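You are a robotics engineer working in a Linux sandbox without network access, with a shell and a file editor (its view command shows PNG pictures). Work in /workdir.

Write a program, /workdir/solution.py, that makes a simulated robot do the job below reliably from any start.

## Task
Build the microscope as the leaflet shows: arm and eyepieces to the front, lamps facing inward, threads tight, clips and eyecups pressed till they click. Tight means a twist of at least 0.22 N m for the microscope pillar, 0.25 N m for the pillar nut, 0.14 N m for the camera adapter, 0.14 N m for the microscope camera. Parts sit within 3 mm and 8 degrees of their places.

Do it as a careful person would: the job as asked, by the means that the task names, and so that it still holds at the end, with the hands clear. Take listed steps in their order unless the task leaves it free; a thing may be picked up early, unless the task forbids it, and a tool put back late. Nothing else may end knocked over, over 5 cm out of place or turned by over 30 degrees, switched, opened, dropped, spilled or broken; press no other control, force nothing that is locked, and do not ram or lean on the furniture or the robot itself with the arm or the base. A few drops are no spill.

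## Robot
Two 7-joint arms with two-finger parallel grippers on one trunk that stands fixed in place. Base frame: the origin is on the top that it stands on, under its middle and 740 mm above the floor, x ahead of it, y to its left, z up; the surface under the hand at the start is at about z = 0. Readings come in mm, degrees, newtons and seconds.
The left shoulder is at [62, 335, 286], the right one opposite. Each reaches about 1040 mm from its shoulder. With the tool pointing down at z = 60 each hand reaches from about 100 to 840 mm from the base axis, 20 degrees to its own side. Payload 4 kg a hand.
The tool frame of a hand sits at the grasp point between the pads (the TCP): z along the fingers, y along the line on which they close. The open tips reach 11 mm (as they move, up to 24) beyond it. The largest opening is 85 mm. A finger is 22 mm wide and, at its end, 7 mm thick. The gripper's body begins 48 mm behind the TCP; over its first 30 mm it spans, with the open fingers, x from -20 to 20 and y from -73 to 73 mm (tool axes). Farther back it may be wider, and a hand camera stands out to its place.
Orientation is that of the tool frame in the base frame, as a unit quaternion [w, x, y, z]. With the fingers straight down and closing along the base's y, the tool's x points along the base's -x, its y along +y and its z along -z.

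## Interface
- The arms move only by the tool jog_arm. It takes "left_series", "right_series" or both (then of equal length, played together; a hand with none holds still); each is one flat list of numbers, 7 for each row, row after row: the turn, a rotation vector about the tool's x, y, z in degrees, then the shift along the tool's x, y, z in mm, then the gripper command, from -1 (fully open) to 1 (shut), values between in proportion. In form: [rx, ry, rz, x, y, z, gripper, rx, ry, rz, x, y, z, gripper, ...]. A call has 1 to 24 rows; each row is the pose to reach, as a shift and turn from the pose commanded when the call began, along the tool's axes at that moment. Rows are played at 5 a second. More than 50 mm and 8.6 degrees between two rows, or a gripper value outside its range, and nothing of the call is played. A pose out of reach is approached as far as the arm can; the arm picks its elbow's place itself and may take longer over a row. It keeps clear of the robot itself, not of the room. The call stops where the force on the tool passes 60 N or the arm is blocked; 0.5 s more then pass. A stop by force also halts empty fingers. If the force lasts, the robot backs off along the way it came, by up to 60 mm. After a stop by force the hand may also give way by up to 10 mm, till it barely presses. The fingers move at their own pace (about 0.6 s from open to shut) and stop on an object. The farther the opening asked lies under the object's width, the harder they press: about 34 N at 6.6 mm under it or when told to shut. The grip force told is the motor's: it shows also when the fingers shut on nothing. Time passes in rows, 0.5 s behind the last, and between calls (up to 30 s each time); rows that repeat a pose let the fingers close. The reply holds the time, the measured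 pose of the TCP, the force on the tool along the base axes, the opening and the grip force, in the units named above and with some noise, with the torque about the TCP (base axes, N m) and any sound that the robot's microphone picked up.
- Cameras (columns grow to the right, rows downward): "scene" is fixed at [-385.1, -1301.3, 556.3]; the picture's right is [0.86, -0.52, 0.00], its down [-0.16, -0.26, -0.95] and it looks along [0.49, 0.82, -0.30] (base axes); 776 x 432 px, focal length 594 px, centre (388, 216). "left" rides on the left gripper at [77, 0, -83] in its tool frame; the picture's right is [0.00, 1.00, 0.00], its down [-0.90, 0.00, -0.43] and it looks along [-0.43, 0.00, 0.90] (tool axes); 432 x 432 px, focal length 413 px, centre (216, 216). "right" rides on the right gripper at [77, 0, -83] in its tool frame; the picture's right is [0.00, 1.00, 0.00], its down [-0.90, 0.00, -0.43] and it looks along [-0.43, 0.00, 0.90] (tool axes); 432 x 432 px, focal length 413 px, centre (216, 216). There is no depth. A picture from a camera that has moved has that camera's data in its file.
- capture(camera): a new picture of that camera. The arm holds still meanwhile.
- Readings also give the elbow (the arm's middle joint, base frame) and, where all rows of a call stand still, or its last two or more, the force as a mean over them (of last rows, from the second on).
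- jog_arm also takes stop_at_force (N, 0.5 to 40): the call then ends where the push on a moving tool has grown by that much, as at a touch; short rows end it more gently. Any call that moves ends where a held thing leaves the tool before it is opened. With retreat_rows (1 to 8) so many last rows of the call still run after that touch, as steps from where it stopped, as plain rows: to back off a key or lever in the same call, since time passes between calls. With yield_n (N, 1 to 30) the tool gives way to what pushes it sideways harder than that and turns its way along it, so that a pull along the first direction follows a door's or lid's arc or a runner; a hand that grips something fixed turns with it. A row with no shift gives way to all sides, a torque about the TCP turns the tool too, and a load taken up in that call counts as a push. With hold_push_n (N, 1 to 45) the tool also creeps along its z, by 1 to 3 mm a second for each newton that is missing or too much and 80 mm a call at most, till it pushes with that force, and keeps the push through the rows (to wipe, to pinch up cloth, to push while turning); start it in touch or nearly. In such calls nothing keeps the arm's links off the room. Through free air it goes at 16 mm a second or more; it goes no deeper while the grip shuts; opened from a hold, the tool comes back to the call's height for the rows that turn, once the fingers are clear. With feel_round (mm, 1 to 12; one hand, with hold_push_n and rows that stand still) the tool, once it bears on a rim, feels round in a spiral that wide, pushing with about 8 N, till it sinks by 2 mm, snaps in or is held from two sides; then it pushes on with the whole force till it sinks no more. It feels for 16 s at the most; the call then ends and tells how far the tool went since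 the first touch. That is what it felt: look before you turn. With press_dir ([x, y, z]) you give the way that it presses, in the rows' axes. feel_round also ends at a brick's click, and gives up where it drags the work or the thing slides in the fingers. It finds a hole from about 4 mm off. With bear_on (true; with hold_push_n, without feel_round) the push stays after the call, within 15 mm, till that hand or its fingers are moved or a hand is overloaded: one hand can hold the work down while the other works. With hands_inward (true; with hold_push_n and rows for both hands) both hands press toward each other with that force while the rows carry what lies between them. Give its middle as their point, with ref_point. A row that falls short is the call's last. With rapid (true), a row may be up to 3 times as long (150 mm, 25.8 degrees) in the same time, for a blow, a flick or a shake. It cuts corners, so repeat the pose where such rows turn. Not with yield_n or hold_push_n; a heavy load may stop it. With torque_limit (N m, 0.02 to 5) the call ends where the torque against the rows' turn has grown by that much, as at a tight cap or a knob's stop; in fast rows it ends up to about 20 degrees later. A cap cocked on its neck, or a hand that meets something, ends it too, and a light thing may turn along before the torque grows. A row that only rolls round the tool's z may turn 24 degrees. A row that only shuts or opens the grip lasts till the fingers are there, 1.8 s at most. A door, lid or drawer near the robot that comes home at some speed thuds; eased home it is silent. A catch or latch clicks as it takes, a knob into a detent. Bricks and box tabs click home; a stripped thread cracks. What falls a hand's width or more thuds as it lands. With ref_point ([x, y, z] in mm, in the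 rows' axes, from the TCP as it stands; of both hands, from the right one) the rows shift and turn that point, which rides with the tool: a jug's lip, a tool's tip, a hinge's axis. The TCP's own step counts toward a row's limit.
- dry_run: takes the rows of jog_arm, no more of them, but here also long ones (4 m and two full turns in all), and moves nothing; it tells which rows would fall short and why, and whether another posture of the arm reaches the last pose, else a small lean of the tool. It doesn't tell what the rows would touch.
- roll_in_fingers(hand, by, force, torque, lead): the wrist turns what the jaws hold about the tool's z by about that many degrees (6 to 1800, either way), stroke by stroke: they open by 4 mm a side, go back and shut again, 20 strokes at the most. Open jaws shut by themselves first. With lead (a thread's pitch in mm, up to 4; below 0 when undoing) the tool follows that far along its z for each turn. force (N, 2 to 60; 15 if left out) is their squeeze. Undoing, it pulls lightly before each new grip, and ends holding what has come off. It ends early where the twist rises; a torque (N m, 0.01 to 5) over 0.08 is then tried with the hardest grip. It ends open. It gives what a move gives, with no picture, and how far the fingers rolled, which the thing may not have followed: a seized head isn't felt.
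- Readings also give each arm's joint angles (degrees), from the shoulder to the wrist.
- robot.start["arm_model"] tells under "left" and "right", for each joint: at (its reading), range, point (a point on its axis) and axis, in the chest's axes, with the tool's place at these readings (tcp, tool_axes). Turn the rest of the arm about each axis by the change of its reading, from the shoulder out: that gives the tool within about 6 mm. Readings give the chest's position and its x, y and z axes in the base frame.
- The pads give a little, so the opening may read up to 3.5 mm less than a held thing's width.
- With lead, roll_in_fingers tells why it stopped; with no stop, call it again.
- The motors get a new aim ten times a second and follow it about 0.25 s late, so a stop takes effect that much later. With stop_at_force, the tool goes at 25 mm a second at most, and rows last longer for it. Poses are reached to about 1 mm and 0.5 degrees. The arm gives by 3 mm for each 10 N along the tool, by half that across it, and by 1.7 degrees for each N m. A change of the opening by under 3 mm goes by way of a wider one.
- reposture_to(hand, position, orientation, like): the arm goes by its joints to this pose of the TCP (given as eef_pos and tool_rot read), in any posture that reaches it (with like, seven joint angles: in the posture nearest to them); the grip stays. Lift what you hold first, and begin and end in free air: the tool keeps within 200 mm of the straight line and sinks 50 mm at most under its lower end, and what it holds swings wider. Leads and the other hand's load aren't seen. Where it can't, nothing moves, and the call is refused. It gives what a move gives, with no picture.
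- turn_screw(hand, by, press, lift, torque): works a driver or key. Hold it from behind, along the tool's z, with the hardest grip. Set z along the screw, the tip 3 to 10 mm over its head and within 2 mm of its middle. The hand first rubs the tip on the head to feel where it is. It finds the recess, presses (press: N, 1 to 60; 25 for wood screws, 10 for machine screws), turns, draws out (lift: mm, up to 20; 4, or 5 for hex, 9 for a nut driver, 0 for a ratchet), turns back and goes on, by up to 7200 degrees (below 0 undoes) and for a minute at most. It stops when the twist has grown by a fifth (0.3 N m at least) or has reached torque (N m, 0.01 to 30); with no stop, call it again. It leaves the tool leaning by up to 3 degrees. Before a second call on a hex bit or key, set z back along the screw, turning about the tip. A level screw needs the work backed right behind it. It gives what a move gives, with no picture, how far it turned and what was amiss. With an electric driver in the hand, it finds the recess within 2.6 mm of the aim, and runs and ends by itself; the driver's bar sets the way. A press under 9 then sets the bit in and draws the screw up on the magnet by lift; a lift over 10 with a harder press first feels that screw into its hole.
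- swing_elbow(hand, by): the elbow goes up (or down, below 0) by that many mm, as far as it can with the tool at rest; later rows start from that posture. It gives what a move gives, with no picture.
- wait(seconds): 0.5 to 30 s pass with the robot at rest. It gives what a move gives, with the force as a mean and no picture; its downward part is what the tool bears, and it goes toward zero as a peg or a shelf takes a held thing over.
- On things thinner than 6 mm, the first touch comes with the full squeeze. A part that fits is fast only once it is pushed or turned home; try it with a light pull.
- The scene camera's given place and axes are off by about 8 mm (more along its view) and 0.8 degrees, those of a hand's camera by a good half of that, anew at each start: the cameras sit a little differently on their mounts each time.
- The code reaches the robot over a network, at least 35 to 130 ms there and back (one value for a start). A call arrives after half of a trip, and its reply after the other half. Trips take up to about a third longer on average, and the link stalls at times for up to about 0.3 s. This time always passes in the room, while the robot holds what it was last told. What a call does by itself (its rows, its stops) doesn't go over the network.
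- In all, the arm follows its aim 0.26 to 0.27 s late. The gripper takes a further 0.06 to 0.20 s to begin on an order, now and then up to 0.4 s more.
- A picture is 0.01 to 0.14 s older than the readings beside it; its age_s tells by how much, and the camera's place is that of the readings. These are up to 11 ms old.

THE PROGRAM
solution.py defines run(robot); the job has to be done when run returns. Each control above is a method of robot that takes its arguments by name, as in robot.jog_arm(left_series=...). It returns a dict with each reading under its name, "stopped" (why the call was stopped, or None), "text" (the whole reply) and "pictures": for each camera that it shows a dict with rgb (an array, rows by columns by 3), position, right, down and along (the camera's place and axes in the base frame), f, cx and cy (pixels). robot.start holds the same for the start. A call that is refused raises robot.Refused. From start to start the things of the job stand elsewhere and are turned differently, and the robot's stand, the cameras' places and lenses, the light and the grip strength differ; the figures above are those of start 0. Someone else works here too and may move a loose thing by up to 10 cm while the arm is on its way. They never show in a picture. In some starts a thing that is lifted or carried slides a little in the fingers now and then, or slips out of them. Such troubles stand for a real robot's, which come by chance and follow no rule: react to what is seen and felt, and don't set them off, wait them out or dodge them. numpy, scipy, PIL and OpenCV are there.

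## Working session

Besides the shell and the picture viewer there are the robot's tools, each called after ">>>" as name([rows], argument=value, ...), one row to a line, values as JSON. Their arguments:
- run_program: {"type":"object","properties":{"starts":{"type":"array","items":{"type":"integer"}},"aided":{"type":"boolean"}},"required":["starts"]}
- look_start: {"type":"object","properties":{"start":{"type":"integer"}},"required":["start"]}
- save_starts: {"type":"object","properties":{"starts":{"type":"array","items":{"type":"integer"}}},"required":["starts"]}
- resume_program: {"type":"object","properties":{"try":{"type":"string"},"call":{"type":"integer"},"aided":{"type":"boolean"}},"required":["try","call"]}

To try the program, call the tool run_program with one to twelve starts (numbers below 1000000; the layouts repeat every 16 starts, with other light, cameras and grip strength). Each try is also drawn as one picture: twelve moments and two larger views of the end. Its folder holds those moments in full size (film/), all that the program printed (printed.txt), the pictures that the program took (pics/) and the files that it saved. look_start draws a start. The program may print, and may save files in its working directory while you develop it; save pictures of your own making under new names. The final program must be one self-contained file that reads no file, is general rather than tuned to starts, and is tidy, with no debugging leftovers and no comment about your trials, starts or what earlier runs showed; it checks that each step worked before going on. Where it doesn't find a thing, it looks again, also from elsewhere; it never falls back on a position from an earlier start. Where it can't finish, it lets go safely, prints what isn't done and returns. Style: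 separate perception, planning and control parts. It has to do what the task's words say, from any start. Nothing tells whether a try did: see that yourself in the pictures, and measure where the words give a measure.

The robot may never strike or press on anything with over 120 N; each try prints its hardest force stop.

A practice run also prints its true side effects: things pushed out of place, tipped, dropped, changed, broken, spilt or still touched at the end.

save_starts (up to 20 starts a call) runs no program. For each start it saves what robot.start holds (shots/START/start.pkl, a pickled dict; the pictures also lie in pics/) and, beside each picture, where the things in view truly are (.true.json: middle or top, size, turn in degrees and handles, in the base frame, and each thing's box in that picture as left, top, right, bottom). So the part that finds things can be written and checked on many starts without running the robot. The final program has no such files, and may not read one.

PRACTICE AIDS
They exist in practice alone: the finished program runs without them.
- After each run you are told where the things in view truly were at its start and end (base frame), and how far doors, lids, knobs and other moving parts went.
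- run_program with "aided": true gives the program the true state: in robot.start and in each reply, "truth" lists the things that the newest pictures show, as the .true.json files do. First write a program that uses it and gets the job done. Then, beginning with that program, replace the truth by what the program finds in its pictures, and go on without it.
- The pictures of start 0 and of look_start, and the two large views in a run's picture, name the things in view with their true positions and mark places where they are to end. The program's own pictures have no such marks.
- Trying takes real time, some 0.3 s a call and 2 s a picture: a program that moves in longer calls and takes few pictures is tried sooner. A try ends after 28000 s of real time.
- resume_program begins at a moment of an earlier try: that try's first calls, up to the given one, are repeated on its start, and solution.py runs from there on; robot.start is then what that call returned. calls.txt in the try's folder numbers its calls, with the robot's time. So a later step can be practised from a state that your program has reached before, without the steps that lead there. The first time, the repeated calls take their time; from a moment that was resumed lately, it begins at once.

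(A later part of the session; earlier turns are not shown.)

>>> run_program(starts=[96,97,99,101,103,104,105,106,107,108,109,110])

```text
start 96: the program ran to its end; ended at 1203 s after 901 calls; force stops 0; side effects: wj pole nut is still touched; picture: runs/038_start96/film.png
truly, at the start (base frame, mm): microscope base middle [381.0, -108.0, 21.0], turned -87.0 degrees; stage disc middle [217.0, 220.0, 16.0], turned -123.0 degrees; side lamp middle [359.0, 208.0, 45.0], turned -82.0 degrees; side lamp middle [425.0, 214.0, 13.0], turned 79.0 degrees; riser sleeve middle [636.0, 32.0, 52.0], turned 0.0 degrees; focus arm middle [397.0, 51.0, 30.0], turned -90.0 degrees; pillar collar middle [207.0, -20.0, 10.0], turned 107.0 degrees; viewing head middle [382.0, -269.0, 40.0], turned -90.0 degrees; relay lens middle [169.0, -416.0, 13.0], turned 135.0 degrees; eyepiece middle [275.0, -283.0, 26.0], turned -118.0 degrees; eyepiece middle [133.0, -260.0, 26.0], turned -60.0 degrees; stage clip middle [182.0, 162.0, 17.0], turned -123.0 degrees; stage clip middle [159.0, 127.0, 17.0], turned -123.0 degrees; microscope pillar middle [471.0, -252.0, 106.0], turned -134.0 degrees; pillar nut middle [658.0, 114.0, 10.0], turned 150.0 degrees; camera adapter middle [495.0, -368.0, 22.0], turned 89.0 degrees
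truly, at the end (base frame, mm): microscope base middle [381.0, -108.0, 21.0], turned -87.0 degrees; stage disc middle [361.0, -108.0, 24.0], turned -150.0 degrees; side lamp middle [359.0, -53.0, 61.0], turned -87.0 degrees; side lamp middle [363.0, -165.0, 61.0], turned 93.0 degrees; riser sleeve middle [456.0, -104.0, 88.0], turned -13.0 degrees; focus arm middle [405.0, -111.0, 170.0], turned -82.0 degrees; pillar collar middle [456.0, -105.0, 210.0], turned 124.0 degrees; viewing head middle [382.0, -269.0, 40.0], turned -90.0 degrees; relay lens middle [169.0, -416.0, 13.0], turned 135.0 degrees; eyepiece middle [275.0, -283.0, 26.0], turned -118.0 degrees; eyepiece middle [133.0, -260.0, 26.0], turned -60.0 degrees; stage clip middle [390.0, -129.0, 31.0], turned -88.0 degrees; stage clip middle [388.0, -86.0, 31.0], turned -87.0 degrees; microscope pillar middle [456.0, -104.0, 126.0], turned 150.0 degrees; pillar nut middle [656.0, 116.0, 275.0], turned 150.0 degrees; camera adapter middle [495.0, -368.0, 22.0], turned 89.0 degrees
solution.py:1015: RuntimeWarning: overflow encountered in multiply
  return self.CELL * cv2.distanceTransform(np.uint8(~mask), cv2.DIST_L2, 5)
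Trying to fit the pillar nut: there is no clear way for the arm.
Trying to fit the pillar nut: there is no clear way for the arm.
Trying to fit the pillar nut: there is no clear way for the arm.
Trying to fit the pillar nut: there is no clear way for the arm.
Trying to fit the pillar nut: there is no clear way for the arm.
Trying to fit the pillar nut: there is no clear way for the arm.
Trying to fit the pillar nut: there is no clear way for the arm.
Trying to fit the pillar nut: there is no clear way for the arm.
Trying to fit the pillar nut: there is no clear way for the arm.
Trying to fit the pillar nut: there is no clear way for the arm.
Giving up: dev: too many troubles.
Not done: fit the pillar nut, turn the arm to the front, fit the zoom body, fit the viewing head, straighten the head by the viewing head, fit the relay lens, fit the camera adapter, straighten the head by the camera adapter, fit the camera, turn the head to the front, fit the first eyepiece, fit the second eyepiece, fit the first eyecup, make sure that the first eyecup holds, fit the second eyecup, make sure that the second eyecup holds, make sure that the arm points to the front, make sure that the head points to the front.

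start 97: the program ran to its end; ended at 2132 s after 1603 calls; force stops 0; side effects: none; picture: runs/038_start97/film.png
truly, at the start (base frame, mm): microscope base middle [288.0, -266.0, 21.0], turned -90.0 degrees; stage disc middle [124.0, 14.0, 16.0], turned -106.0 degrees; side lamp middle [363.0, 8.0, 45.0], turned -90.0 degrees; side lamp middle [433.0, 8.0, 45.0], turned -90.0 degrees; riser sleeve middle [446.0, -258.0, 52.0], turned 17.0 degrees; focus arm middle [391.0, -113.0, 30.0], turned -90.0 degrees; viewing head middle [338.0, -441.0, 40.0], turned 94.0 degrees; relay lens middle [228.0, -439.0, 13.0], turned 138.0 degrees; eyepiece middle [116.0, -439.0, 26.0], turned -63.0 degrees; eyepiece middle [209.0, -490.0, 26.0], turned -127.0 degrees; stage clip middle [107.0, -52.0, 17.0], turned -106.0 degrees; stage clip middle [95.0, -93.0, 17.0], turned -106.0 degrees; microscope pillar middle [518.0, -4.0, 106.0], turned 166.0 degrees; pillar nut middle [520.0, 63.0, 10.0], turned 172.0 degrees; camera adapter middle [266.0, -597.0, 22.0], turned -114.0 degrees; microscope camera middle [434.0, -508.0, 23.0], turned 15.0 degrees
truly, at the end (base frame, mm): microscope base middle [288.0, -266.0, 21.0], turned -90.0 degrees; stage disc middle [269.0, -266.0, 24.0], turned -92.0 degrees; side lamp middle [269.0, -322.0, 61.0], turned 90.0 degrees; side lamp middle [269.0, -209.0, 61.0], turned -90.0 degrees; riser sleeve middle [364.0, -266.0, 88.0], turned 12.0 degrees; focus arm middle [312.0, -265.0, 170.0], turned -90.0 degrees; pillar collar middle [364.0, -265.0, 210.0], turned -134.0 degrees; zoom body middle [269.0, -265.0, 158.0], turned -123.0 degrees; viewing head middle [253.0, -265.0, 237.0], turned -90.0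 degrees; eyepiece middle [219.0, -296.0, 268.0], turned 62.0 degrees; eyepiece middle [219.0, -234.0, 268.0], turned -30.0 degrees; stage clip middle [296.0, -243.0, 31.0], turned -91.0 degrees; microscope pillar middle [363.0, -265.0, 126.0], turned 177.0 degrees; pillar nut middle [363.0, -265.0, 230.0], turned 141.0 degrees; camera adapter middle [278.0, -265.0, 275.0], turned -16.0 degrees; microscope camera middle [278.0, -265.0, 314.0], turned -177.0 degrees
solution.py:1015: RuntimeWarning: overflow encountered in multiply
  return self.CELL * cv2.distanceTransform(np.uint8(~mask), cv2.DIST_L2, 5)
The microscope is built.

start 99: the program ran to its end; ended at 2951 s after 2051 calls; force stops 0; side effects: none; picture: runs/038_start99/film.png
truly, at the start (base frame, mm): microscope base middle [338.0, -516.0, 21.0], turned -90.0 degrees; stage disc middle [206.0, -179.0, 16.0], turned -98.0 degrees; side lamp middle [333.0, -199.0, 45.0], turned -91.0 degrees; side lamp middle [403.0, -200.0, 45.0], turned -91.0 degrees; riser sleeve middle [490.0, -551.0, 52.0], turned -101.0 degrees; focus arm middle [408.0, -355.0, 30.0], turned -89.0 degrees; pillar collar middle [517.0, -145.0, 10.0], turned -68.0 degrees; zoom body middle [109.0, -516.0, 50.0], turned 64.0 degrees; viewing head middle [96.0, -764.0, 40.0], turned -37.0 degrees; relay lens middle [202.0, -518.0, 13.0], turned 69.0 degrees; eyepiece middle [189.0, -593.0, 26.0], turned -74.0 degrees; eyepiece middle [195.0, -735.0, 26.0], turned -103.0 degrees; stage clip middle [199.0, -247.0, 17.0], turned -98.0 degrees; stage clip middle [193.0, -289.0, 17.0], turned -98.0 degrees; microscope pillar middle [579.0, -401.0, 106.0], turned 158.0 degrees; pillar nut middle [205.0,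 -383.0, 10.0], turned 96.0 degrees
truly, at the end (base frame, mm): microscope base middle [338.0, -516.0, 21.0], turned -90.0 degrees; stage disc middle [318.0, -516.0, 24.0], turned 172.0 degrees; side lamp middle [318.0, -460.0, 61.0], turned -90.0 degrees; side lamp middle [318.0, -572.0, 61.0], turned 90.0 degrees; riser sleeve middle [413.0, -516.0, 88.0], turned -100.0 degrees; focus arm middle [362.0, -517.0, 170.0], turned -88.0 degrees; pillar collar middle [413.0, -516.0, 210.0], turned -71.0 degrees; zoom body middle [318.0, -518.0, 158.0], turned 137.0 degrees; viewing head middle [302.0, -519.0, 237.0], turned -90.0 degrees; eyepiece middle [209.0, -554.0, 23.0], turned -89.0 degrees; eyepiece middle [267.0, -487.0, 268.0], turned -36.0 degrees; stage clip middle [346.0, -494.0, 31.0], turned -89.0 degrees; stage clip middle [346.0, -538.0, 31.0], turned -89.0 degrees; microscope pillar middle [413.0, -516.0, 126.0], turned 77.0 degrees; pillar nut middle [413.0, -516.0, 230.0], turned 72.0 degrees; camera adapter middle [327.0, -519.0, 275.0], turned -156.0 degrees
solution.py:1015: RuntimeWarning: overflow encountered in multiply
  return self.CELL * cv2.distanceTransform(np.uint8(~mask), cv2.DIST_L2, 5)
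The lamp has slid in the fingers by 6 mm and 5 degrees.
The head has slid in the fingers by 4 mm and 2 degrees.
The camera has slid in the fingers by 4 mm and 0 degrees.
Trying to fit the second eyepiece: the part has slipped out of the fingers.
Trying to fit the second eyepiece: the eyepiece is not where it seemed to be.
Trying to fit the second eyepiece: the eyepiece is not to be seen.
Trying to fit the second eyepiece: the eyepiece is not to be seen.
Trying to fit the second eyepiece: the eyepiece is not to be seen.
Trying to fit the second eyepiece: the fingers missed the eyepiece.
Giving up: could not fit the second eyepiece.
Not done: fit the second eyepiece, fit the first eyecup, make sure that the first eyecup holds, fit the second eyecup, make sure that the second eyecup holds, make sure that the arm points to the front, make sure that the head points to the front.

start 101: the program ran to its end; ended at 2167 s after 1577 calls; force stops 0; side effects: none; picture: runs/038_start101/film.png
truly, at the start (base frame, mm): microscope base middle [347.0, -354.0, 21.0], turned -92.0 degrees; stage disc middle [212.0, -55.0, 16.0], turned -126.0 degrees; side lamp middle [373.0, -47.0, 45.0], turned -91.0 degrees; side lamp middle [443.0, -49.0, 45.0], turned -91.0 degrees; riser sleeve middle [300.0, -542.0, 52.0], turned -91.0 degrees; focus arm middle [397.0, -199.0, 30.0], turned -90.0 degrees; pillar collar middle [566.0, -177.0, 10.0], turned 102.0 degrees; zoom body middle [133.0, -502.0, 50.0], turned 149.0 degrees; viewing head middle [393.0, -539.0, 40.0], turned 178.0 degrees; relay lens middle [267.0, -490.0, 13.0], turned 62.0 degrees; eyepiece middle [227.0, -553.0, 26.0], turned -101.0 degrees; eyepiece middle [188.0, -624.0, 26.0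], turned -126.0 degrees; stage clip middle [174.0, -112.0, 17.0], turned -126.0 degrees; stage clip middle [176.0, -145.0, 9.0], turned 54.0 degrees; microscope pillar middle [588.0, -51.0, 106.0], turned 36.0 degrees; camera adapter middle [324.0, -708.0, 22.0], turned 31.0 degrees
truly, at the end (base frame, mm): microscope base middle [347.0, -354.0, 21.0], turned -91.0 degrees; stage disc middle [327.0, -353.0, 24.0], turned -157.0 degrees; side lamp middle [329.0, -297.0, 61.0], turned -91.0 degrees; side lamp middle [326.0, -409.0, 61.0], turned 89.0 degrees; riser sleeve middle [422.0, -355.0, 88.0], turned 101.0 degrees; focus arm middle [371.0, -353.0, 170.0], turned -93.0 degrees; pillar collar middle [422.0, -355.0, 210.0], turned 39.0 degrees; zoom body middle [328.0, -351.0, 158.0], turned -138.0 degrees; viewing head middle [313.0, -350.0, 237.0], turned -91.0 degrees; eyepiece middle [277.0, -381.0, 268.0], turned -138.0 degrees; stage clip middle [356.0, -332.0, 31.0], turned -91.0 degrees; stage clip middle [355.0, -375.0, 31.0], turned -93.0 degrees; microscope pillar middle [422.0, -355.0, 126.0], turned -92.0 degrees; pillar nut middle [422.0, -355.0, 230.0], turned -82.0 degrees; camera adapter middle [337.0, -351.0, 275.0], turned 131.0 degrees; microscope camera middle [337.0, -351.0, 314.0], turned 92.0 degrees
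solution.py:1015: RuntimeWarning: overflow encountered in multiply
  return self.CELL * cv2.distanceTransform(np.uint8(~mask), cv2.DIST_L2, 5)
The microscope is built.

start 103: the program ran to its end; ended at 2685 s after 1968 calls; force stops 0; side effects: none; picture: runs/038_start103/film.png
truly, at the start (base frame, mm): microscope base middle [288.0, -416.0, 21.0], turned -90.0 degrees; side lamp middle [363.0, -142.0, 45.0], turned -90.0 degrees; side lamp middle [433.0, -142.0, 45.0], turned -90.0 degrees; riser sleeve middle [433.0, -472.0, 52.0], turned -81.0 degrees; focus arm middle [355.0, -252.0, 30.0], turned -88.0 degrees; pillar collar middle [547.0, -88.0, 10.0], turned -93.0 degrees; zoom body middle [377.0, -774.0, 50.0], turned -39.0 degrees; viewing head middle [300.0, -575.0, 40.0], turned -85.0 degrees; relay lens middle [422.0, -685.0, 13.0], turned -124.0 degrees; eyepiece middle [184.0, -542.0, 26.0], turned -114.0 degrees; eyepiece middle [188.0, -652.0, 26.0], turned -61.0 degrees; stage clip middle [122.0, -166.0, 17.0], turned -63.0 degrees; stage clip middle [177.0, -232.0, 5.0], turned 68.0 degrees; microscope pillar middle [447.0, -362.0, 106.0], turned -82.0 degrees; pillar nut middle [522.0, -168.0, 10.0], turned -157.0 degrees; camera adapter middle [36.0, -480.0, 22.0], turned -13.0 degrees
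truly, at the end (base frame, mm): microscope base middle [288.0, -416.0, 21.0], turned -90.0 degrees; stage disc middle [269.0, -416.0, 24.0], turned 8.0 degrees; side lamp middle [269.0, -360.0, 61.0], turned -90.0 degrees; side lamp middle [269.0, -472.0, 61.0], turned 90.0 degrees; riser sleeve middle [364.0, -417.0, 88.0], turned 117.0 degrees; focus arm middle [312.0, -417.0, 170.0], turned -89.0 degrees; pillar collar middle [363.0, -416.0, 210.0], turned -97.0 degrees; zoom body middle [269.0, -418.0, 158.0], turned 53.0 degrees; viewing head middle [254.0, -417.0, 237.0], turned -91.0 degrees; eyepiece middle [219.0, -385.0, 268.0], turned -145.0 degrees; eyepiece middle [218.0, -447.0, 268.0], turned -27.0 degrees; stage clip middle [296.0, -394.0, 31.0], turned -90.0 degrees; stage clip middle [296.0, -438.0, 31.0], turned -90.0 degrees; microscope pillar middle [363.0, -416.0, 126.0], turned -72.0 degrees; pillar nut middle [363.0, -416.0, 230.0], turned 174.0 degrees; camera adapter middle [278.0, -418.0, 275.0], turned 87.0 degrees
solution.py:1015: RuntimeWarning: overflow encountered in multiply
  return self.CELL * cv2.distanceTransform(np.uint8(~mask), cv2.DIST_L2, 5)
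Trying to fit the stage disc: the part has slipped out of the fingers.
The clip has slid in the fingers by 1 mm and 14 degrees.
Trying to fit the second clip: the clip sits badly in the fingers.
The clip has slid in the fingers by 2 mm and 9 degrees.
Trying to fit the second clip: the clip sits badly in the fingers.
Trying to fit the second clip: the clip has slipped out of the fingers.
The lamp has slid in the fingers by 4 mm and 2 degrees.
The eyecup has slid in the fingers by 5 mm and 3 degrees.
The microscope is built.

start 104: the program ran to its end; ended at 2194 s after 1638 calls; force stops 0; side effects: none; picture: runs/038_start104/film.png
truly, at the start (base frame, mm): microscope base middle [278.0, -565.0, 21.0], turned -96.0 degrees; stage disc middle [207.0, -213.0, 16.0], turned -94.0 degrees; side lamp middle [479.0, -368.0, 45.0], turned -89.0 degrees; side lamp middle [549.0, -366.0, 45.0], turned -89.0 degrees; riser sleeve middle [438.0, -654.0, 52.0], turned 78.0 degrees; focus arm middle [347.0, -399.0, 30.0], turned -90.0 degrees; pillar collar middle [546.0, -241.0, 10.0], turned 174.0 degrees; zoom body middle [27.0, -634.0, 50.0], turned 24.0 degrees; viewing head middle [329.0, -734.0, 40.0], turned 2.0 degrees; relay lens middle [205.0, -880.0, 13.0], turned 71.0 degrees; eyepiece middle [243.0, -770.0, 26.0], turned -77.0 degrees; eyepiece middle [273.0, -901.0, 26.0], turned -54.0 degrees; stage clip middle [189.0, -265.0, 9.0], turned -150.0 degrees; stage clip middle [202.0, -322.0, 17.0], turned -94.0 degrees; microscope pillar middle [448.0, -535.0, 106.0], turned -93.0 degrees; pillar nut middle [22.0, -504.0, 10.0], turned -154.0 degrees
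truly, at the end (base frame, mm): microscope base middle [279.0, -565.0, 21.0], turned -96.0 degrees; stage disc middle [259.0, -563.0, 24.0], turned 51.0 degrees; side lamp middle [265.0, -507.0, 61.0], turned -96.0 degrees; side lamp middle [253.0, -618.0, 61.0], turned 84.0 degrees; riser sleeve middle [353.0, -573.0, 88.0], turned 101.0 degrees; focus arm middle [303.0, -567.0, 170.0], turned -96.0 degrees; pillar collar middle [353.0, -573.0, 210.0], turned 167.0 degrees; zoom body middle [260.0, -563.0, 158.0], turned 152.0 degrees; viewing head middle [244.0, -562.0, 237.0], turned -96.0 degrees; eyepiece middle [213.0, -527.0, 268.0], turned -95.0 degrees; eyepiece middle [206.0, -589.0, 268.0], turned -115.0 degrees; stage clip middle [284.0, -588.0, 31.0], turned -96.0 degrees; stage clip middle [289.0, -544.0, 31.0], turned -96.0 degrees; microscope pillar middle [353.0, -573.0, 126.0], turned -152.0 degrees; pillar nut middle [353.0, -573.0, 230.0], turned -39.0 degrees; camera adapter middle [269.0, -564.0, 275.0], turned 92.0 degrees
solution.py:1015: RuntimeWarning: overflow encountered in multiply
  return self.CELL * cv2.distanceTransform(np.uint8(~mask), cv2.DIST_L2, 5)
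The clip has slid in the fingers by 2 mm and 3 degrees.
The microscope is built.

start 105: the program ran to its end; ended at 2351 s after 1654 calls; force stops 0; side effects: none; picture: runs/038_start105/film.png
truly, at the start (base frame, mm): microscope base middle [151.0, -173.0, 21.0], turned 91.0 degrees; stage disc middle [230.0, 109.0, 16.0], turned -86.0 degrees; side lamp middle [421.0, 110.0, 13.0], turned 77.0 degrees; side lamp middle [445.0, 122.0, 45.0], turned -82.0 degrees; riser sleeve middle [338.0, -276.0, 52.0], turned 3.0 degrees; focus arm middle [395.0, -62.0, 30.0], turned -84.0 degrees; pillar collar middle [562.0, -71.0, 10.0], turned -12.0 degrees; zoom body middle [171.0, -503.0, 50.0], turned -40.0 degrees; viewing head middle [355.0, -383.0, 40.0], turned -66.0 degrees; relay lens middle [455.0, -324.0, 13.0], turned -86.0 degrees; eyepiece middle [185.0, -418.0, 26.0], turned -113.0 degrees; eyepiece middle [252.0, -400.0, 26.0], turned -92.0 degrees; stage clip middle [236.0, 41.0, 17.0], turned -86.0 degrees; stage clip middle [254.0, -6.0, 17.0], turned -14.0 degrees; microscope pillar middle [404.0, -220.0, 106.0], turned -87.0 degrees; pillar nut middle [563.0, 74.0, 10.0], turned -118.0 degrees
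truly, at the end (base frame, mm): microscope base middle [151.0, -173.0, 21.0], turned 92.0 degrees; stage disc middle [171.0, -173.0, 24.0], turned -115.0 degrees; side lamp middle [170.0, -116.0, 61.0], turned -88.0 degrees; side lamp middle [173.0, -229.0, 61.0], turned 92.0 degrees; focus arm middle [127.0, -173.0, 170.0], turned 92.0 degrees; pillar collar middle [76.0, -175.0, 210.0], turned -102.0 degrees; zoom body middle [170.0, -172.0, 158.0], turned 19.0 degrees; viewing head middle [186.0, -171.0, 237.0], turned 92.0 degrees; eyepiece middle [220.0, -139.0, 268.0], turned -14.0 degrees; eyepiece middle [221.0, -201.0, 268.0], turned -52.0 degrees; stage clip middle [143.0, -151.0, 31.0], turned 92.0 degrees; stage clip middle [144.0, -195.0, 31.0], turned 91.0 degrees; pillar nut middle [76.0, -175.0, 230.0], turned -146.0 degrees; camera adapter middle [161.0, -172.0, 275.0], turned 109.0 degrees; microscope camera middle [161.0, -172.0, 314.0], turned 180.0 degrees; eyecup middle [242.0, -201.0, 288.0], turned -102.0 degrees
solution.py:1015: RuntimeWarning: overflow encountered in multiply
  return self.CELL * cv2.distanceTransform(np.uint8(~mask), cv2.DIST_L2, 5)
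The microscope is built.

start 106: the program ran to its end; ended at 1313 s after 1033 calls; force stops 0; side effects: wj lamp is still touched; picture: runs/038_start106/film.png
truly, at the start (base frame, mm): microscope base middle [310.0, -415.0, 21.0], turned -93.0 degrees; stage disc middle [234.0, -108.0, 16.0], turned -64.0 degrees; side lamp middle [406.0, -134.0, 13.0], turned 121.0 degrees; side lamp middle [463.0, -101.0, 45.0], turned -63.0 degrees; riser sleeve middle [472.0, -381.0, 52.0], turned -1.0 degrees; focus arm middle [418.0, -251.0, 30.0], turned -90.0 degrees; zoom body middle [482.0, -666.0, 50.0], turned 100.0 degrees; viewing head middle [355.0, -576.0, 40.0], turned -89.0 degrees; relay lens middle [258.0, -628.0, 13.0], turned 166.0 degrees; eyepiece middle [219.0, -553.0, 26.0], turned -72.0 degrees; eyepiece middle [183.0, -693.0, 26.0], turned -61.0 degrees; stage clip middle [265.0, -168.0, 17.0], turned -64.0 degrees; stage clip middle [283.0, -206.0, 17.0], turned -64.0 degrees; microscope pillar middle [469.0, -502.0, 106.0], turned -59.0 degrees; pillar nut middle [566.0, -136.0, 10.0], turned -135.0 degrees; camera adapter middle [254.0, -761.0, 22.0], turned -44.0 degrees
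truly, at the end (base frame, mm): microscope base middle [310.0, -415.0, 21.0], turned -93.0 degrees; stage disc middle [291.0, -414.0, 24.0], turned -142.0 degrees; side lamp middle [94.0, -111.0, 13.0], turned 45.0 degrees; side lamp middle [294.0, -358.0, 61.0], turned -93.0 degrees; riser sleeve middle [472.0, -381.0, 52.0], turned -1.0 degrees; focus arm middle [418.0, -251.0, 30.0], turned -90.0 degrees; zoom body middle [482.0, -666.0, 50.0], turned 100.0 degrees; viewing head middle [355.0, -576.0, 40.0], turned -89.0 degrees; relay lens middle [258.0, -628.0, 13.0], turned 166.0 degrees; eyepiece middle [219.0, -553.0, 26.0], turned -72.0 degrees; eyepiece middle [183.0, -693.0, 26.0], turned -61.0 degrees; stage clip middle [320.0, -394.0, 31.0], turned -93.0 degrees; stage clip middle [317.0, -438.0, 31.0], turned -93.0 degrees; microscope pillar middle [469.0, -502.0, 106.0], turned -59.0 degrees; pillar nut middle [566.0, -136.0, 10.0], turned -135.0 degrees; camera adapter middle [254.0, -761.0, 22.0], turned -44.0 degrees
solution.py:1015: RuntimeWarning: overflow encountered in multiply
  return self.CELL * cv2.distanceTransform(np.uint8(~mask), cv2.DIST_L2, 5)
The lamp has slid in the fingers by 2 mm and 4 degrees.
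Trying to fit the second lamp: the fingers missed the lamp.
Trying to fit the second lamp: the lamp is not where it seemed to be.
Trying to fit the second lamp: the fingers missed the lamp.
Trying to fit the second lamp: the fingers missed the lamp.
Trying to fit the second lamp: the fingers missed the lamp.
Trying to fit the second lamp: the fingers missed the lamp.
Trying to fit the second lamp: the fingers missed the lamp.
Trying to fit the second lamp: the fingers missed the lamp.
Trying to fit the second lamp: the fingers missed the lamp.
Trying to fit the second lamp: the fingers missed the lamp.
Giving up: dev: too many troubles.
Not done: fit the second lamp, fit the pillar, make sure that the pillar is tight, fit the riser sleeve, fit the focus arm, fit the collar, fit the pillar nut, turn the arm to the front, fit the zoom body, fit the viewing head, straighten the head by the viewing head, fit the relay lens, fit the camera adapter, straighten the head by the camera adapter, fit the camera, turn the head to the front, fit the first eyepiece, fit the second eyepiece, fit the first eyecup, make sure that the first eyecup holds, fit the second eyecup, make sure that the second eyecup holds, make sure that the arm points to the front, make sure that the head points to the front.

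start 107: the program ran to its end; ended at 2333 s after 1605 calls; force stops 0; side effects: none; picture: runs/038_start107/film.png
truly, at the start (base frame, mm): microscope base middle [338.0, -16.0, 21.0], turned -90.0 degrees; stage disc middle [141.0, 234.0, 16.0], turned -78.0 degrees; side lamp middle [450.0, 262.0, 45.0], turned -91.0 degrees; side lamp middle [520.0, 261.0, 45.0], turned -91.0 degrees; riser sleeve middle [585.0, 152.0, 52.0], turned -143.0 degrees; focus arm middle [430.0, 144.0, 30.0], turned -89.0 degrees; pillar collar middle [135.0, -83.0, 10.0], turned 34.0 degrees; zoom body middle [101.0, 45.0, 50.0], turned 72.0 degrees; viewing head middle [382.0, -176.0, 40.0], turned -90.0 degrees; relay lens middle [332.0, -361.0, 13.0], turned -167.0 degrees; eyepiece middle [222.0, -148.0, 26.0], turned -114.0 degrees; eyepiece middle [233.0, -317.0, 26.0], turned -77.0 degrees; stage clip middle [156.0, 167.0, 17.0], turned -78.0 degrees; stage clip middle [165.0, 126.0, 17.0], turned -78.0 degrees; microscope pillar middle [485.0, -209.0, 106.0], turned -33.0 degrees; pillar nut middle [369.0, 351.0, 10.0], turned -138.0 degrees
truly, at the end (base frame, mm): microscope base middle [338.0, -16.0, 21.0], turned -90.0 degrees; stage disc middle [318.0, -17.0, 24.0], turned -138.0 degrees; side lamp middle [319.0, 40.0, 61.0], turned -90.0 degrees; side lamp middle [318.0, -72.0, 61.0], turned 90.0 degrees; riser sleeve middle [414.0, -16.0, 88.0], turned -159.0 degrees; focus arm middle [362.0, -16.0, 170.0], turned -90.0 degrees; pillar collar middle [413.0, -16.0, 210.0], turned 153.0 degrees; zoom body middle [319.0, -16.0, 158.0], turned 40.0 degrees; viewing head middle [303.0, -15.0, 237.0], turned -90.0 degrees; eyepiece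 middle [268.0, 16.0, 268.0], turned -149.0 degrees; eyepiece middle [268.0, -46.0, 268.0], turned -94.0 degrees; stage clip middle [346.0, -38.0, 31.0], turned -91.0 degrees; stage clip middle [346.0, 6.0, 31.0], turned -91.0 degrees; microscope pillar middle [413.0, -16.0, 126.0], turned 111.0 degrees; pillar nut middle [413.0, -16.0, 230.0], turned -165.0 degrees; camera adapter middle [328.0, -15.0, 275.0], turned -38.0 degrees
solution.py:1015: RuntimeWarning: overflow encountered in multiply
  return self.CELL * cv2.distanceTransform(np.uint8(~mask), cv2.DIST_L2, 5)
The eyepiece has slid in the fingers by 3 mm and 1 degrees.
The microscope is built.

start 108: the program ran to its end; ended at 2522 s after 1804 calls; force stops 0; side effects: none; picture: runs/038_start108/film.png
truly, at the start (base frame, mm): microscope base middle [319.0, -21.0, 21.0], turned -90.0 degrees; stage disc middle [205.0, 230.0, 16.0], turned -79.0 degrees; side lamp middle [401.0, 261.0, 45.0], turned -88.0 degrees; side lamp middle [413.0, 300.0, 13.0], turned -134.0 degrees; riser sleeve middle [468.0, -116.0, 52.0], turned -150.0 degrees; focus arm middle [386.0, 140.0, 30.0], turned -95.0 degrees; pillar collar middle [325.0, 265.0, 10.0], turned 157.0 degrees; viewing head middle [381.0, -175.0, 40.0], turned -89.0 degrees; eyepiece middle [204.0, -206.0, 26.0], turned -59.0 degrees; eyepiece middle [261.0, -274.0, 26.0], turned -177.0 degrees; stage clip middle [219.0, 164.0, 17.0], turned -79.0 degrees; stage clip middle [241.0, 85.0, 5.0], turned -157.0 degrees; microscope pillar middle [463.0, 40.0, 106.0], turned -87.0 degrees; pillar nut middle [618.0, 271.0, 10.0], turned 129.0 degrees; camera adapter middle [471.0, -224.0, 22.0], turned 49.0 degrees; microscope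 camera middle [370.0, -352.0, 23.0], turned -88.0 degrees
truly, at the end (base frame, mm): microscope base middle [319.0, -20.0, 21.0], turned -90.0 degrees; stage disc middle [299.0, -20.0, 24.0], turned -108.0 degrees; side lamp middle [298.0, 36.0, 61.0], turned -90.0 degrees; side lamp middle [299.0, -77.0, 61.0], turned 90.0 degrees; riser sleeve middle [394.0, -21.0, 88.0], turned -120.0 degrees; focus arm middle [342.0, -19.0, 170.0], turned -91.0 degrees; pillar collar middle [394.0, -20.0, 210.0], turned 127.0 degrees; zoom body middle [299.0, -19.0, 158.0], turned -94.0 degrees; viewing head middle [283.0, -18.0, 237.0], turned -90.0 degrees; eyepiece middle [249.0, -50.0, 268.0], turned -101.0 degrees; eyepiece middle [248.0, 12.0, 268.0], turned 115.0 degrees; stage clip middle [327.0, 2.0, 31.0], turned -90.0 degrees; stage clip middle [327.0, -42.0, 31.0], turned -92.0 degrees; microscope pillar middle [394.0, -20.0, 126.0], turned -163.0 degrees; pillar nut middle [394.0, -20.0, 230.0], turned -65.0 degrees; camera adapter middle [308.0, -18.0, 275.0], turned 110.0 degrees
solution.py:1015: RuntimeWarning: overflow encountered in multiply
  return self.CELL * cv2.distanceTransform(np.uint8(~mask), cv2.DIST_L2, 5)
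Trying to fit the second clip: the fingers met something on the way to the clip.
Trying to fit the second lamp: a part has been moved.
The lamp has slid in the fingers by 4 mm and 1 degrees.
Trying to fit the focus arm: the part has slipped out of the fingers.
The microscope is built.

start 109: the program ran to its end; ended at 2608 s after 1800 calls; force stops 0; side effects: none; picture: runs/038_start109/film.png
truly, at the start (base frame, mm): microscope base middle [166.0, -570.0, 21.0], turned 107.0 degrees; stage disc middle [170.0, -207.0, 16.0], turned -52.0 degrees; side lamp middle [375.0, -220.0, 45.0], turned -79.0 degrees; side lamp middle [417.0, -204.0, 13.0], turned -12.0 degrees; riser sleeve middle [589.0, -372.0, 52.0], turned -141.0 degrees; focus arm middle [445.0, -375.0, 30.0], turned -95.0 degrees; pillar collar middle [567.0, -161.0, 10.0], turned -51.0 degrees; zoom body middle [317.0, -858.0, 50.0], turned 159.0 degrees; viewing head middle [440.0, -678.0, 40.0], turned -155.0 degrees; relay lens middle [237.0, -721.0, 13.0], turned -22.0 degrees; eyepiece middle [337.0, -723.0, 26.0], turned -121.0 degrees; eyepiece middle [197.0, -785.0, 26.0], turned -95.0 degrees; stage clip middle [214.0, -259.0, 17.0], turned -52.0 degrees; stage clip middle [268.0, -318.0, 5.0], turned 50.0 degrees; microscope pillar middle [405.0, -531.0, 106.0], turned -26.0 degrees; pillar nut middle [586.0, -281.0, 10.0], turned -165.0 degrees
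truly, at the end (base frame, mm): microscope base middle [166.0, -571.0, 21.0], turned 107.0 degrees; stage disc middle [185.0, -565.0, 24.0], turned -125.0 degrees; side lamp middle [201.0, -619.0, 61.0], turned 107.0 degrees; side lamp middle [168.0, -511.0, 61.0], turned -73.0 degrees; riser sleeve middle [93.0, -592.0, 88.0], turned 108.0 degrees; focus arm middle [143.0, -579.0, 170.0], turned 105.0 degrees; pillar collar middle [94.0, -592.0, 210.0], turned 126.0 degrees; zoom body middle [185.0, -569.0, 158.0], turned 159.0 degrees; viewing head middle [200.0, -565.0, 237.0], turned 105.0 degrees; eyepiece middle [242.0, -585.0, 268.0], turned -108.0 degrees; eyepiece middle [226.0, -526.0, 268.0], turned -67.0 degrees; stage clip middle [164.0, -594.0, 31.0], turned 106.0 degrees; stage clip middle [152.0, -552.0, 31.0], turned 107.0 degrees; microscope pillar middle [94.0, -592.0, 126.0], turned -140.0 degrees; pillar nut middle [94.0, -592.0, 230.0], turned -47.0 degrees; camera adapter middle [176.0, -571.0, 275.0], turned 76.0 degrees
solution.py:1015: RuntimeWarning: overflow encountered in multiply
  return self.CELL * cv2.distanceTransform(np.uint8(~mask), cv2.DIST_L2, 5)
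Trying to fit the second lamp: the fingers missed the lamp.
The microscope is built.

start 110: the program ran to its end; ended at 2210 s after 1641 calls; force stops 0; side effects: none; picture: runs/038_start110/film.png
truly, at the start (base frame, mm): microscope base middle [288.0, -316.0, 21.0], turned -90.0 degrees; stage disc middle [108.0, 6.0, 16.0], turned -96.0 degrees; side lamp middle [389.0, -1.0, 45.0], turned -99.0 degrees; riser sleeve middle [433.0, -398.0, 52.0], turned 86.0 degrees; focus arm middle [364.0, -157.0, 30.0], turned -90.0 degrees; pillar collar middle [473.0, -44.0, 10.0], turned -156.0 degrees; zoom body middle [127.0, -425.0, 50.0], turned 111.0 degrees; viewing head middle [379.0, -497.0, 40.0], turned -178.0 degrees; relay lens middle [258.0, -626.0, 13.0], turned 13.0 degrees; eyepiece middle [168.0, -511.0, 26.0], turned -102.0 degrees; eyepiece middle [261.0, -520.0, 26.0], turned -60.0 degrees; stage clip middle [151.0, -57.0, 5.0], turned 158.0 degrees; stage clip middle [98.0, -104.0, 17.0], turned -96.0 degrees; microscope pillar middle [511.0, -164.0, 106.0], turned 34.0 degrees; camera adapter middle [-7.0, -477.0, 22.0], turned 14.0 degrees; microscope camera middle [419.0, -600.0, 23.0], turned -86.0 degrees
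truly, at the end (base frame, mm): microscope base middle [289.0, -316.0, 21.0], turned -90.0 degrees; stage disc middle [268.0, -316.0, 24.0], turned -81.0 degrees; side lamp middle [269.0, -372.0, 61.0], turned 90.0 degrees; side lamp middle [269.0, -259.0, 61.0], turned -90.0 degrees; riser sleeve middle [364.0, -315.0, 88.0], turned -65.0 degrees; focus arm middle [313.0, -316.0, 170.0], turned -90.0 degrees; pillar collar middle [364.0, -315.0, 210.0], turned -157.0 degrees; zoom body middle [269.0, -316.0, 158.0], turned -100.0 degrees; viewing head middle [254.0, -316.0, 237.0], turned -89.0 degrees; eyepiece middle [219.0, -347.0, 268.0], turned -156.0 degrees; eyepiece middle [218.0, -286.0, 268.0], turned -22.0 degrees; stage clip middle [297.0, -337.0, 31.0], turned -93.0 degrees; stage clip middle [296.0, -294.0, 31.0], turned -90.0 degrees; microscope pillar middle [363.0, -315.0, 126.0], turned 43.0 degrees; pillar nut middle [363.0, -315.0, 230.0], turned -145.0 degrees; camera adapter middle [278.0, -316.0, 275.0], turned 22.0 degrees
solution.py:1015: RuntimeWarning: overflow encountered in multiply
  return self.CELL * cv2.distanceTransform(np.uint8(~mask), cv2.DIST_L2, 5)
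Trying to fit the focus arm: the fingers missed the arm.
The microscope is built.
```

```bash
cd /workdir; F() { grep -v '^ *[0-9]* *[0-9]*   \(lower\|force\)' runs/038_start$1/log.txt | cut -c1-260; }; F 106 | sed -n '/===== fit the second lamp/,$p' | head -70; echo; F 96 | sed -n '/===== fit the pillar nut/,$p' | head -14
```

```text
 408    485 ===== fit the second lamp real 397 cpu 42
 421    497 parts; missing [] racks 2 cpu 46 lamp 377,-167,10 L91 q0.47
 426    508 plan lamp right grip 2 tilt 90 az 270 len 21.00 cost 20.22 via [145.  50.] up 0.01
 431    516 seen lamp [ 0.04 -0.37 -0.82 -0.36 -0.22  0.23] 0.49 k0431_27
 445    530 grip 12.10 23.6 [ 0.58 -0.15  3.05] [-1.1  -1.82 -0.54  0.03  0.23 -0.03]
 447    532 in hand [-0.41 -0.13 -0.12 -0.17  0.16  0.08] 0.39 k0447_28
 453    541 hold 0.80 12.10 k0453_29
 488    594 parts; missing [] racks 2 cpu 52 lamp 145,51,8 L89 q0.59
 491    594 not reached right False 35 90 right hand would fall short: row 15, 16, 17 (row 15: the arm would meet the robot's body; short by 62.0 mm and 0.0 degrees; another posture of the arm reaches the last pose)
 494    594 plan lamp right grip 0 tilt -90 az 270 len 20.00 cost 18.97 via [ 329. -137.] up 0.01
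 499    603 seen lamp [ 0.52 -0.42 -0.13 -0.37 -0.17  0.58] 0.62 k0499_30
 512    617 grip 0.10 19.6 [-0.35  0.06  0.15] [ 0.75  0.07  0.25 -0.03 -0.04  0.08]
 512    617 PRINT Trying to fit the second lamp: the fingers missed the lamp.
 542    664 parts; missing ['lamp'] racks 2 cpu 58 
 542    664 PRINT Trying to fit the second lamp: the lamp is not where it seemed to be.
 559    691 parts; missing [] racks 2 cpu 61 sleeve 472,-381,0 L0 q0.87 | head 370,-575,0 L0 q0.71 | eyecup 363,-687,0 L0 q0.79 | nut 566,-135,0 L0 q0.77 | eyecup 304,-666,0 L0 q0.78 | arm 469,-251,0 L0 q0.66 | eyepiece 182,-692,0 L0 q0.74 | adapter 253,-760,0
 577    718 parts; missing [] racks 2 cpu 65 lamp 71,66,8 L89 q0.60
 583    731 detour left 1 False
 584    731 not reached left True -45 270 left hand would fall short: row 12 (row 12: the arm would meet the robot's body; short by 14.0 mm and 0.0 degrees; no clear posture reaches the last pose from here; it does with the tool turned by [-11.0, 0.0, -10.0] d
 587    731 plan lamp right grip 0 tilt -70 az 270 len 15.81 cost 20.06 via [  85. -150.] up 0.01
 593    746 seen lamp [ 0.42 -0.35  0.1  -0.51 -0.05  0.39] 0.60 k0593_31
 606    762 grip 16.30 23.9 [-0.06 -0.2  -0.1 ] [-0.45  0.41 -0.45  0.2  -0.31 -0.08]
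 608    762 in hand [ 0.61 -0.11  0.28 -0.04 -0.03  0.11] 0.39 k0608_32
 613    771 hold 0.78 16.30 k0613_33
 644    812 parts; missing [] racks 2 cpu 73 lamp 84,-149,8 L89 q0.61
 649    824 detour right 1 False
 651    824 plan lamp right grip 3 tilt -45 az 270 len 4.44 cost 13.64 via [ 286. -486.] up 1.00
 653    824 detour right 1 False
 658    835 seen lamp [-0.72 -0.33  0.4  -0.04  0.28  0.97] 0.56 k0658_34
 671    849 grip 21.70 23.8 [0.03 0.2  3.36] [-1.63 -0.08 -0.3   0.19  0.01  0.51]
 671    849 PRINT Trying to fit the second lamp: the fingers missed the lamp.
 684    859 detour right 1 True
 687    867 untwist left [330.8 520.5 411.5] 290.00 [28.6  1.3 66.6 86.8 -1.1 92.3  2.8]
 703    890 parts; missing [] racks 2 cpu 80 lamp 74,-145,8 L89 q0.60
 709    902 detour right 1 True
 711    902 plan lamp right grip 3 tilt -45 az 270 len 4.44 cost 15.14 via [ 286. -486.] up 1.00
 714    902 detour right 1 True
 719    914 seen lamp [-0.63  0.68  0.53  0.45  0.43 -0.3 ] 0.59 k0719_35
 732    929 grip 21.90 23.7 [-0.38  0.04  3.05] [-0.21  0.91 -0.18  0.01 -0.09 -0.33]
 732    929 PRINT Trying to fit the second lamp: the fingers missed the lamp.
 744    938 detour right 1 True
 748    949 untwist left [326.2 521.3 410.6] 290.00 [26.5  0.7 64.5 87.2 -0.6 92.4  2.9]
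 765    972 parts; missing [] racks 2 cpu 88 lamp 64,-138,8 L89 q0.58
 771    983 detour right 1 True
 773    983 plan lamp right grip 3 tilt -45 az 270 len 4.44 cost 15.14 via [ 286. -486.] up 1.00
 776    983 detour right 1 True
 781    994 seen lamp [-0.98 -0.12  0.23  0.13  0.32  0.71] 0.56 k0781_36
 794   1009 grip 21.40 24.0 [ 0.02 -0.34  2.64] [ 0.3   1.03 -1.28  0.25 -0.34 -0.42]
 794   1009 PRINT Trying to fit the second lamp: the fingers missed the lamp.
 806   1019 detour right 1 True
 825   1049 parts; missing [] racks 2 cpu 96 lamp 58,-131,8 L89 q0.61
 828   1049 plan lamp left grip 3 tilt -55 az 270 len 4.55 cost 14.20 via [ 286. -486.] up 1.00
 832   1057 seen lamp [-1.25 -0.13  0.14 -0.11  0.34  0.91] 0.60 k0832_37
 843   1069 grip 21.70 23.6 [ 0.45 -0.13  2.93] [-1.45  1.58 -1.32  0.07 -0.1   0.27]
 843   1069 PRINT Trying to fit the second lamp: the fingers missed the lamp.
 866   1096 parts; missing [] racks 2 cpu 101 lamp 54,-122,8 L89 q0.63
 872   1108 plan lamp right grip 3 tilt -45 az 270 len 4.44 cost 13.63 via [ 286. -486.] up 1.00
 878   1118 seen lamp [-1.45 -0.1  -0.4  -0.12  0.25  0.74] 0.62 k0878_38
 890   1131 grip 21.40 23.4 [ 0.25 -0.07  2.72] [-0.56  0.25 -0.97 -0.42 -0.04  0.19]
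 890   1131 PRINT Trying to fit the second lamp: the fingers missed the lamp.
 903   1149 untwist left [328.9 520.4 409.4] 290.00 [28.1  0.6 65.4 87.5 -0.4 91.8  2.6]
 919   1172 parts; missing [] racks 2 cpu 108 lamp 51,-112,8 L89 q0.60
 922   1172 plan lamp left grip 3 tilt -55 az 270 len 4.55 cost 13.50 via [ 286. -486.] up 1.00
 926   1180 seen lamp [-1.65 -0.   -0.23 -0.07  0.54  0.76] 0.60 k0926_39
 937   1192 grip 21.60 24.3 [0.02 0.5  4.73] [-0.65  0.96 -1.2  -0.02 -0.12  0.08]
 937   1192 PRINT Trying to fit the second lamp: the fingers missed the lamp.
 962   1220 parts; missing [] racks 2 cpu 112 lamp 50,-103,8 L89 q0.59
 968   1232 plan lamp right grip 3 tilt -55 az 270 len 4.55 cost 13.73 via [ 286. -486.] up 1.00
 972   1239 seen lamp [-1.05  0.17  0.55  0.24  0.63  0.42] 0.59 k0972_40
 985   1253 grip 21.70 23.5 [-0.01  0.    3.36] [-0.88 -0.83 -1.26  0.01 -0.09  0.02]

 860   1118 ===== fit the pillar nut real 1020 cpu 64
 863   1118 plan nut left grip 0 tilt 0 az 0 len 12.60 cost 2.27
 867   1124 seen nut [-0.44  1.02  0.   -0.    0.   -0.  ] 0.54 k0867_61
 880   1138 grip 39.80 40.7 [-0.01  0.05  0.04] [ 0.25 -0.24 -0.71  0.11 -0.23 -0.27]
 882   1139 in hand [-0.39  0.2   0.2  -0.21 -0.   -0.  ] 0.32 k0882_62
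 883   1142 no passage left False ight_joint angles: [-50.6, 13.1, 38.1, 84.7, -8.0, 85.2, 8.7]
right_elbow: [117.6, -410.9, 690.4]
left joints allow a turn about the tool's z of: [140.0, -260.0]
chest position: [0.2, -0.1, 285.8]
chest axes: [[1.0, 0.0, 0.0], [0.0, 1.0, 0.0], [0.0, 0.0, 1.0]]
 883   1142 PRINT Trying to fit the pillar nut: there is no clear way for the arm.
 885   1148 no passage left False ight_joint angles: [-50.6, 13.1, 38.1, 84.7, -8.0, 85.2, 8.7]
right_elbow: [117.6, -410.9, 690.4]
left joints allow a turn about the tool's z of: [140.0, -260.0]
```

```bash
cd /workdir && F() { grep -v '^ *[0-9]* *[0-9]*   \(lower\|force\)' runs/038_start$1/log.txt | cut -c1-260; }; F 99 | sed -n '/===== fit the second eyepiece/,$p' | head -70
```

```text
1396   2015 ===== fit the second eyepiece real 2020 cpu 70
1399   2015 plan eyepiece right grip 0 tilt 0 az 0 len 19.60 cost 1.69
1403   2022 seen eyepiece [ 0.63 -0.27  0.    0.    0.   -0.  ] 0.76 k1403_118
1416   2037 grip 29.70 30.6 [-0.24  0.21  0.21] [-1.19  0.26  0.19 -0.28  0.36  0.21]
1418   2038 in hand [-0.35  0.4  -0.8  -0.66  0.13  0.01] 0.62 k1418_119
1421   2044   STOPPED jog_arm stopped in row 10 (right hand): the held thing left the tool; the commanded pose is now the measured one
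1421   2044 PRINT Trying to fit the second eyepiece: the part has slipped out of the fingers.
1436   2061 untwist right [ 262.4 -559.5  456.8] 336.40 [-135.5   -4.4  -82.5   79.4    0.3   98.8  -63.7]
1446   2074 in guide [ 0.26  1.06  1.64  3.06 -0.09  3.05] 0.10 k1446_120
1446   2074 relief eyepiece [ 221.68 -556.1    45.  ] 176.94 0.38 0.20 k1446_121
1460   2101 parts; missing [] racks 2 cpu 88 eyecup 320,-785,0 L0 q0.78 | eyecup 433,-801,0 L0 q0.78 | eyepiece 183,-553,16 L88 q0.37
1472   2121 parts; missing ['eyepiece'] racks 2 cpu 94 
1472   2121 PRINT Trying to fit the second eyepiece: the eyepiece is not where it seemed to be.
1484   2140 in guide [-0.44  1.22  0.75  2.6   0.14  2.6 ] 0.11 k1484_122
1484   2140 relief eyepiece [ 221.74 -556.05   45.09] 176.69 0.39 0.21 k1484_123
1497   2165 parts; missing ['eyepiece'] racks 2 cpu 110 eyecup 320,-785,0 L0 q0.78 | eyecup 433,-801,0 L0 q0.78
1511   2192 relief eyepiece [ 222.7  -545.43   28.44] 92.90 0.26 0.12 k1511_124
1621   2331 parts; missing ['eyepiece'] racks 2 cpu 141 eyecup 320,-785,0 L0 q0.78 | eyecup 433,-801,0 L0 q0.78
1621   2331 PRINT Trying to fit the second eyepiece: the eyepiece is not to be seen.
1635   2369 relief eyepiece [ 217.63 -566.11   25.28] 83.90 0.30 0.15 k1635_125
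1749   2512 parts; missing ['eyepiece'] racks 2 cpu 170 eyecup 320,-785,0 L0 q0.78 | eyecup 433,-801,0 L0 q0.78
1749   2512 PRINT Trying to fit the second eyepiece: the eyepiece is not to be seen.
1763   2549 relief eyepiece [ 230.   -546.62   30.53] 91.79 0.24 0.11 k1763_126
1880   2697 parts; missing ['eyepiece'] racks 2 cpu 198 eyecup 320,-785,0 L0 q0.78 | eyecup 433,-801,0 L0 q0.78
1880   2697 PRINT Trying to fit the second eyepiece: the eyepiece is not to be seen.
1894   2732 relief eyepiece [ 221.97 -544.75   27.87] 91.43 0.27 0.13 k1894_127
1985   2845 untwist right [ 435.9 -386.   457.1] 336.40 [-37.2 -14.  -39.7 100.5  20.8  62.1 -50.9]
2010   2882 parts; missing [] racks 2 cpu 226 eyecup 320,-785,0 L0 q0.78 | eyecup 433,-801,0 L0 q0.78 | eyepiece 184,-558,18 L85 q0.36
2022   2910 parts; missing [] racks 2 cpu 232 eyepiece 184,-563,21 L88 q0.33
2025   2910 plan eyepiece right grip 1 tilt -90 az 0 len 22.00 cost 12.61 via [ 497. -325.] up 0.00
2030   2924 seen eyepiece [-0.07  2.82  0.54  7.52 -0.36 -0.21] 0.35 k2030_128
2040   2937 grip 27.50 30.5 [-0.07 -0.03  0.47] [-0.04  0.41 -0.87  0.06 -0.16 -0.02]
2040   2937 PRINT Trying to fit the second eyepiece: the fingers missed the eyepiece.
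2040   2937 PRINT Giving up: could not fit the second eyepiece.
2051   2951 twists {'pillar': 0.33, 'pillar nut': 0.33, 'camera adapter': 0.19, 'camera': 0.19}
2051   2951 PRINT Not done: fit the second eyepiece, fit the first eyecup, make sure that the first eyecup holds, fit the second eyecup, make sure that the second eyecup holds, make sure that the arm points to the front, make sure that the head points to the f
```

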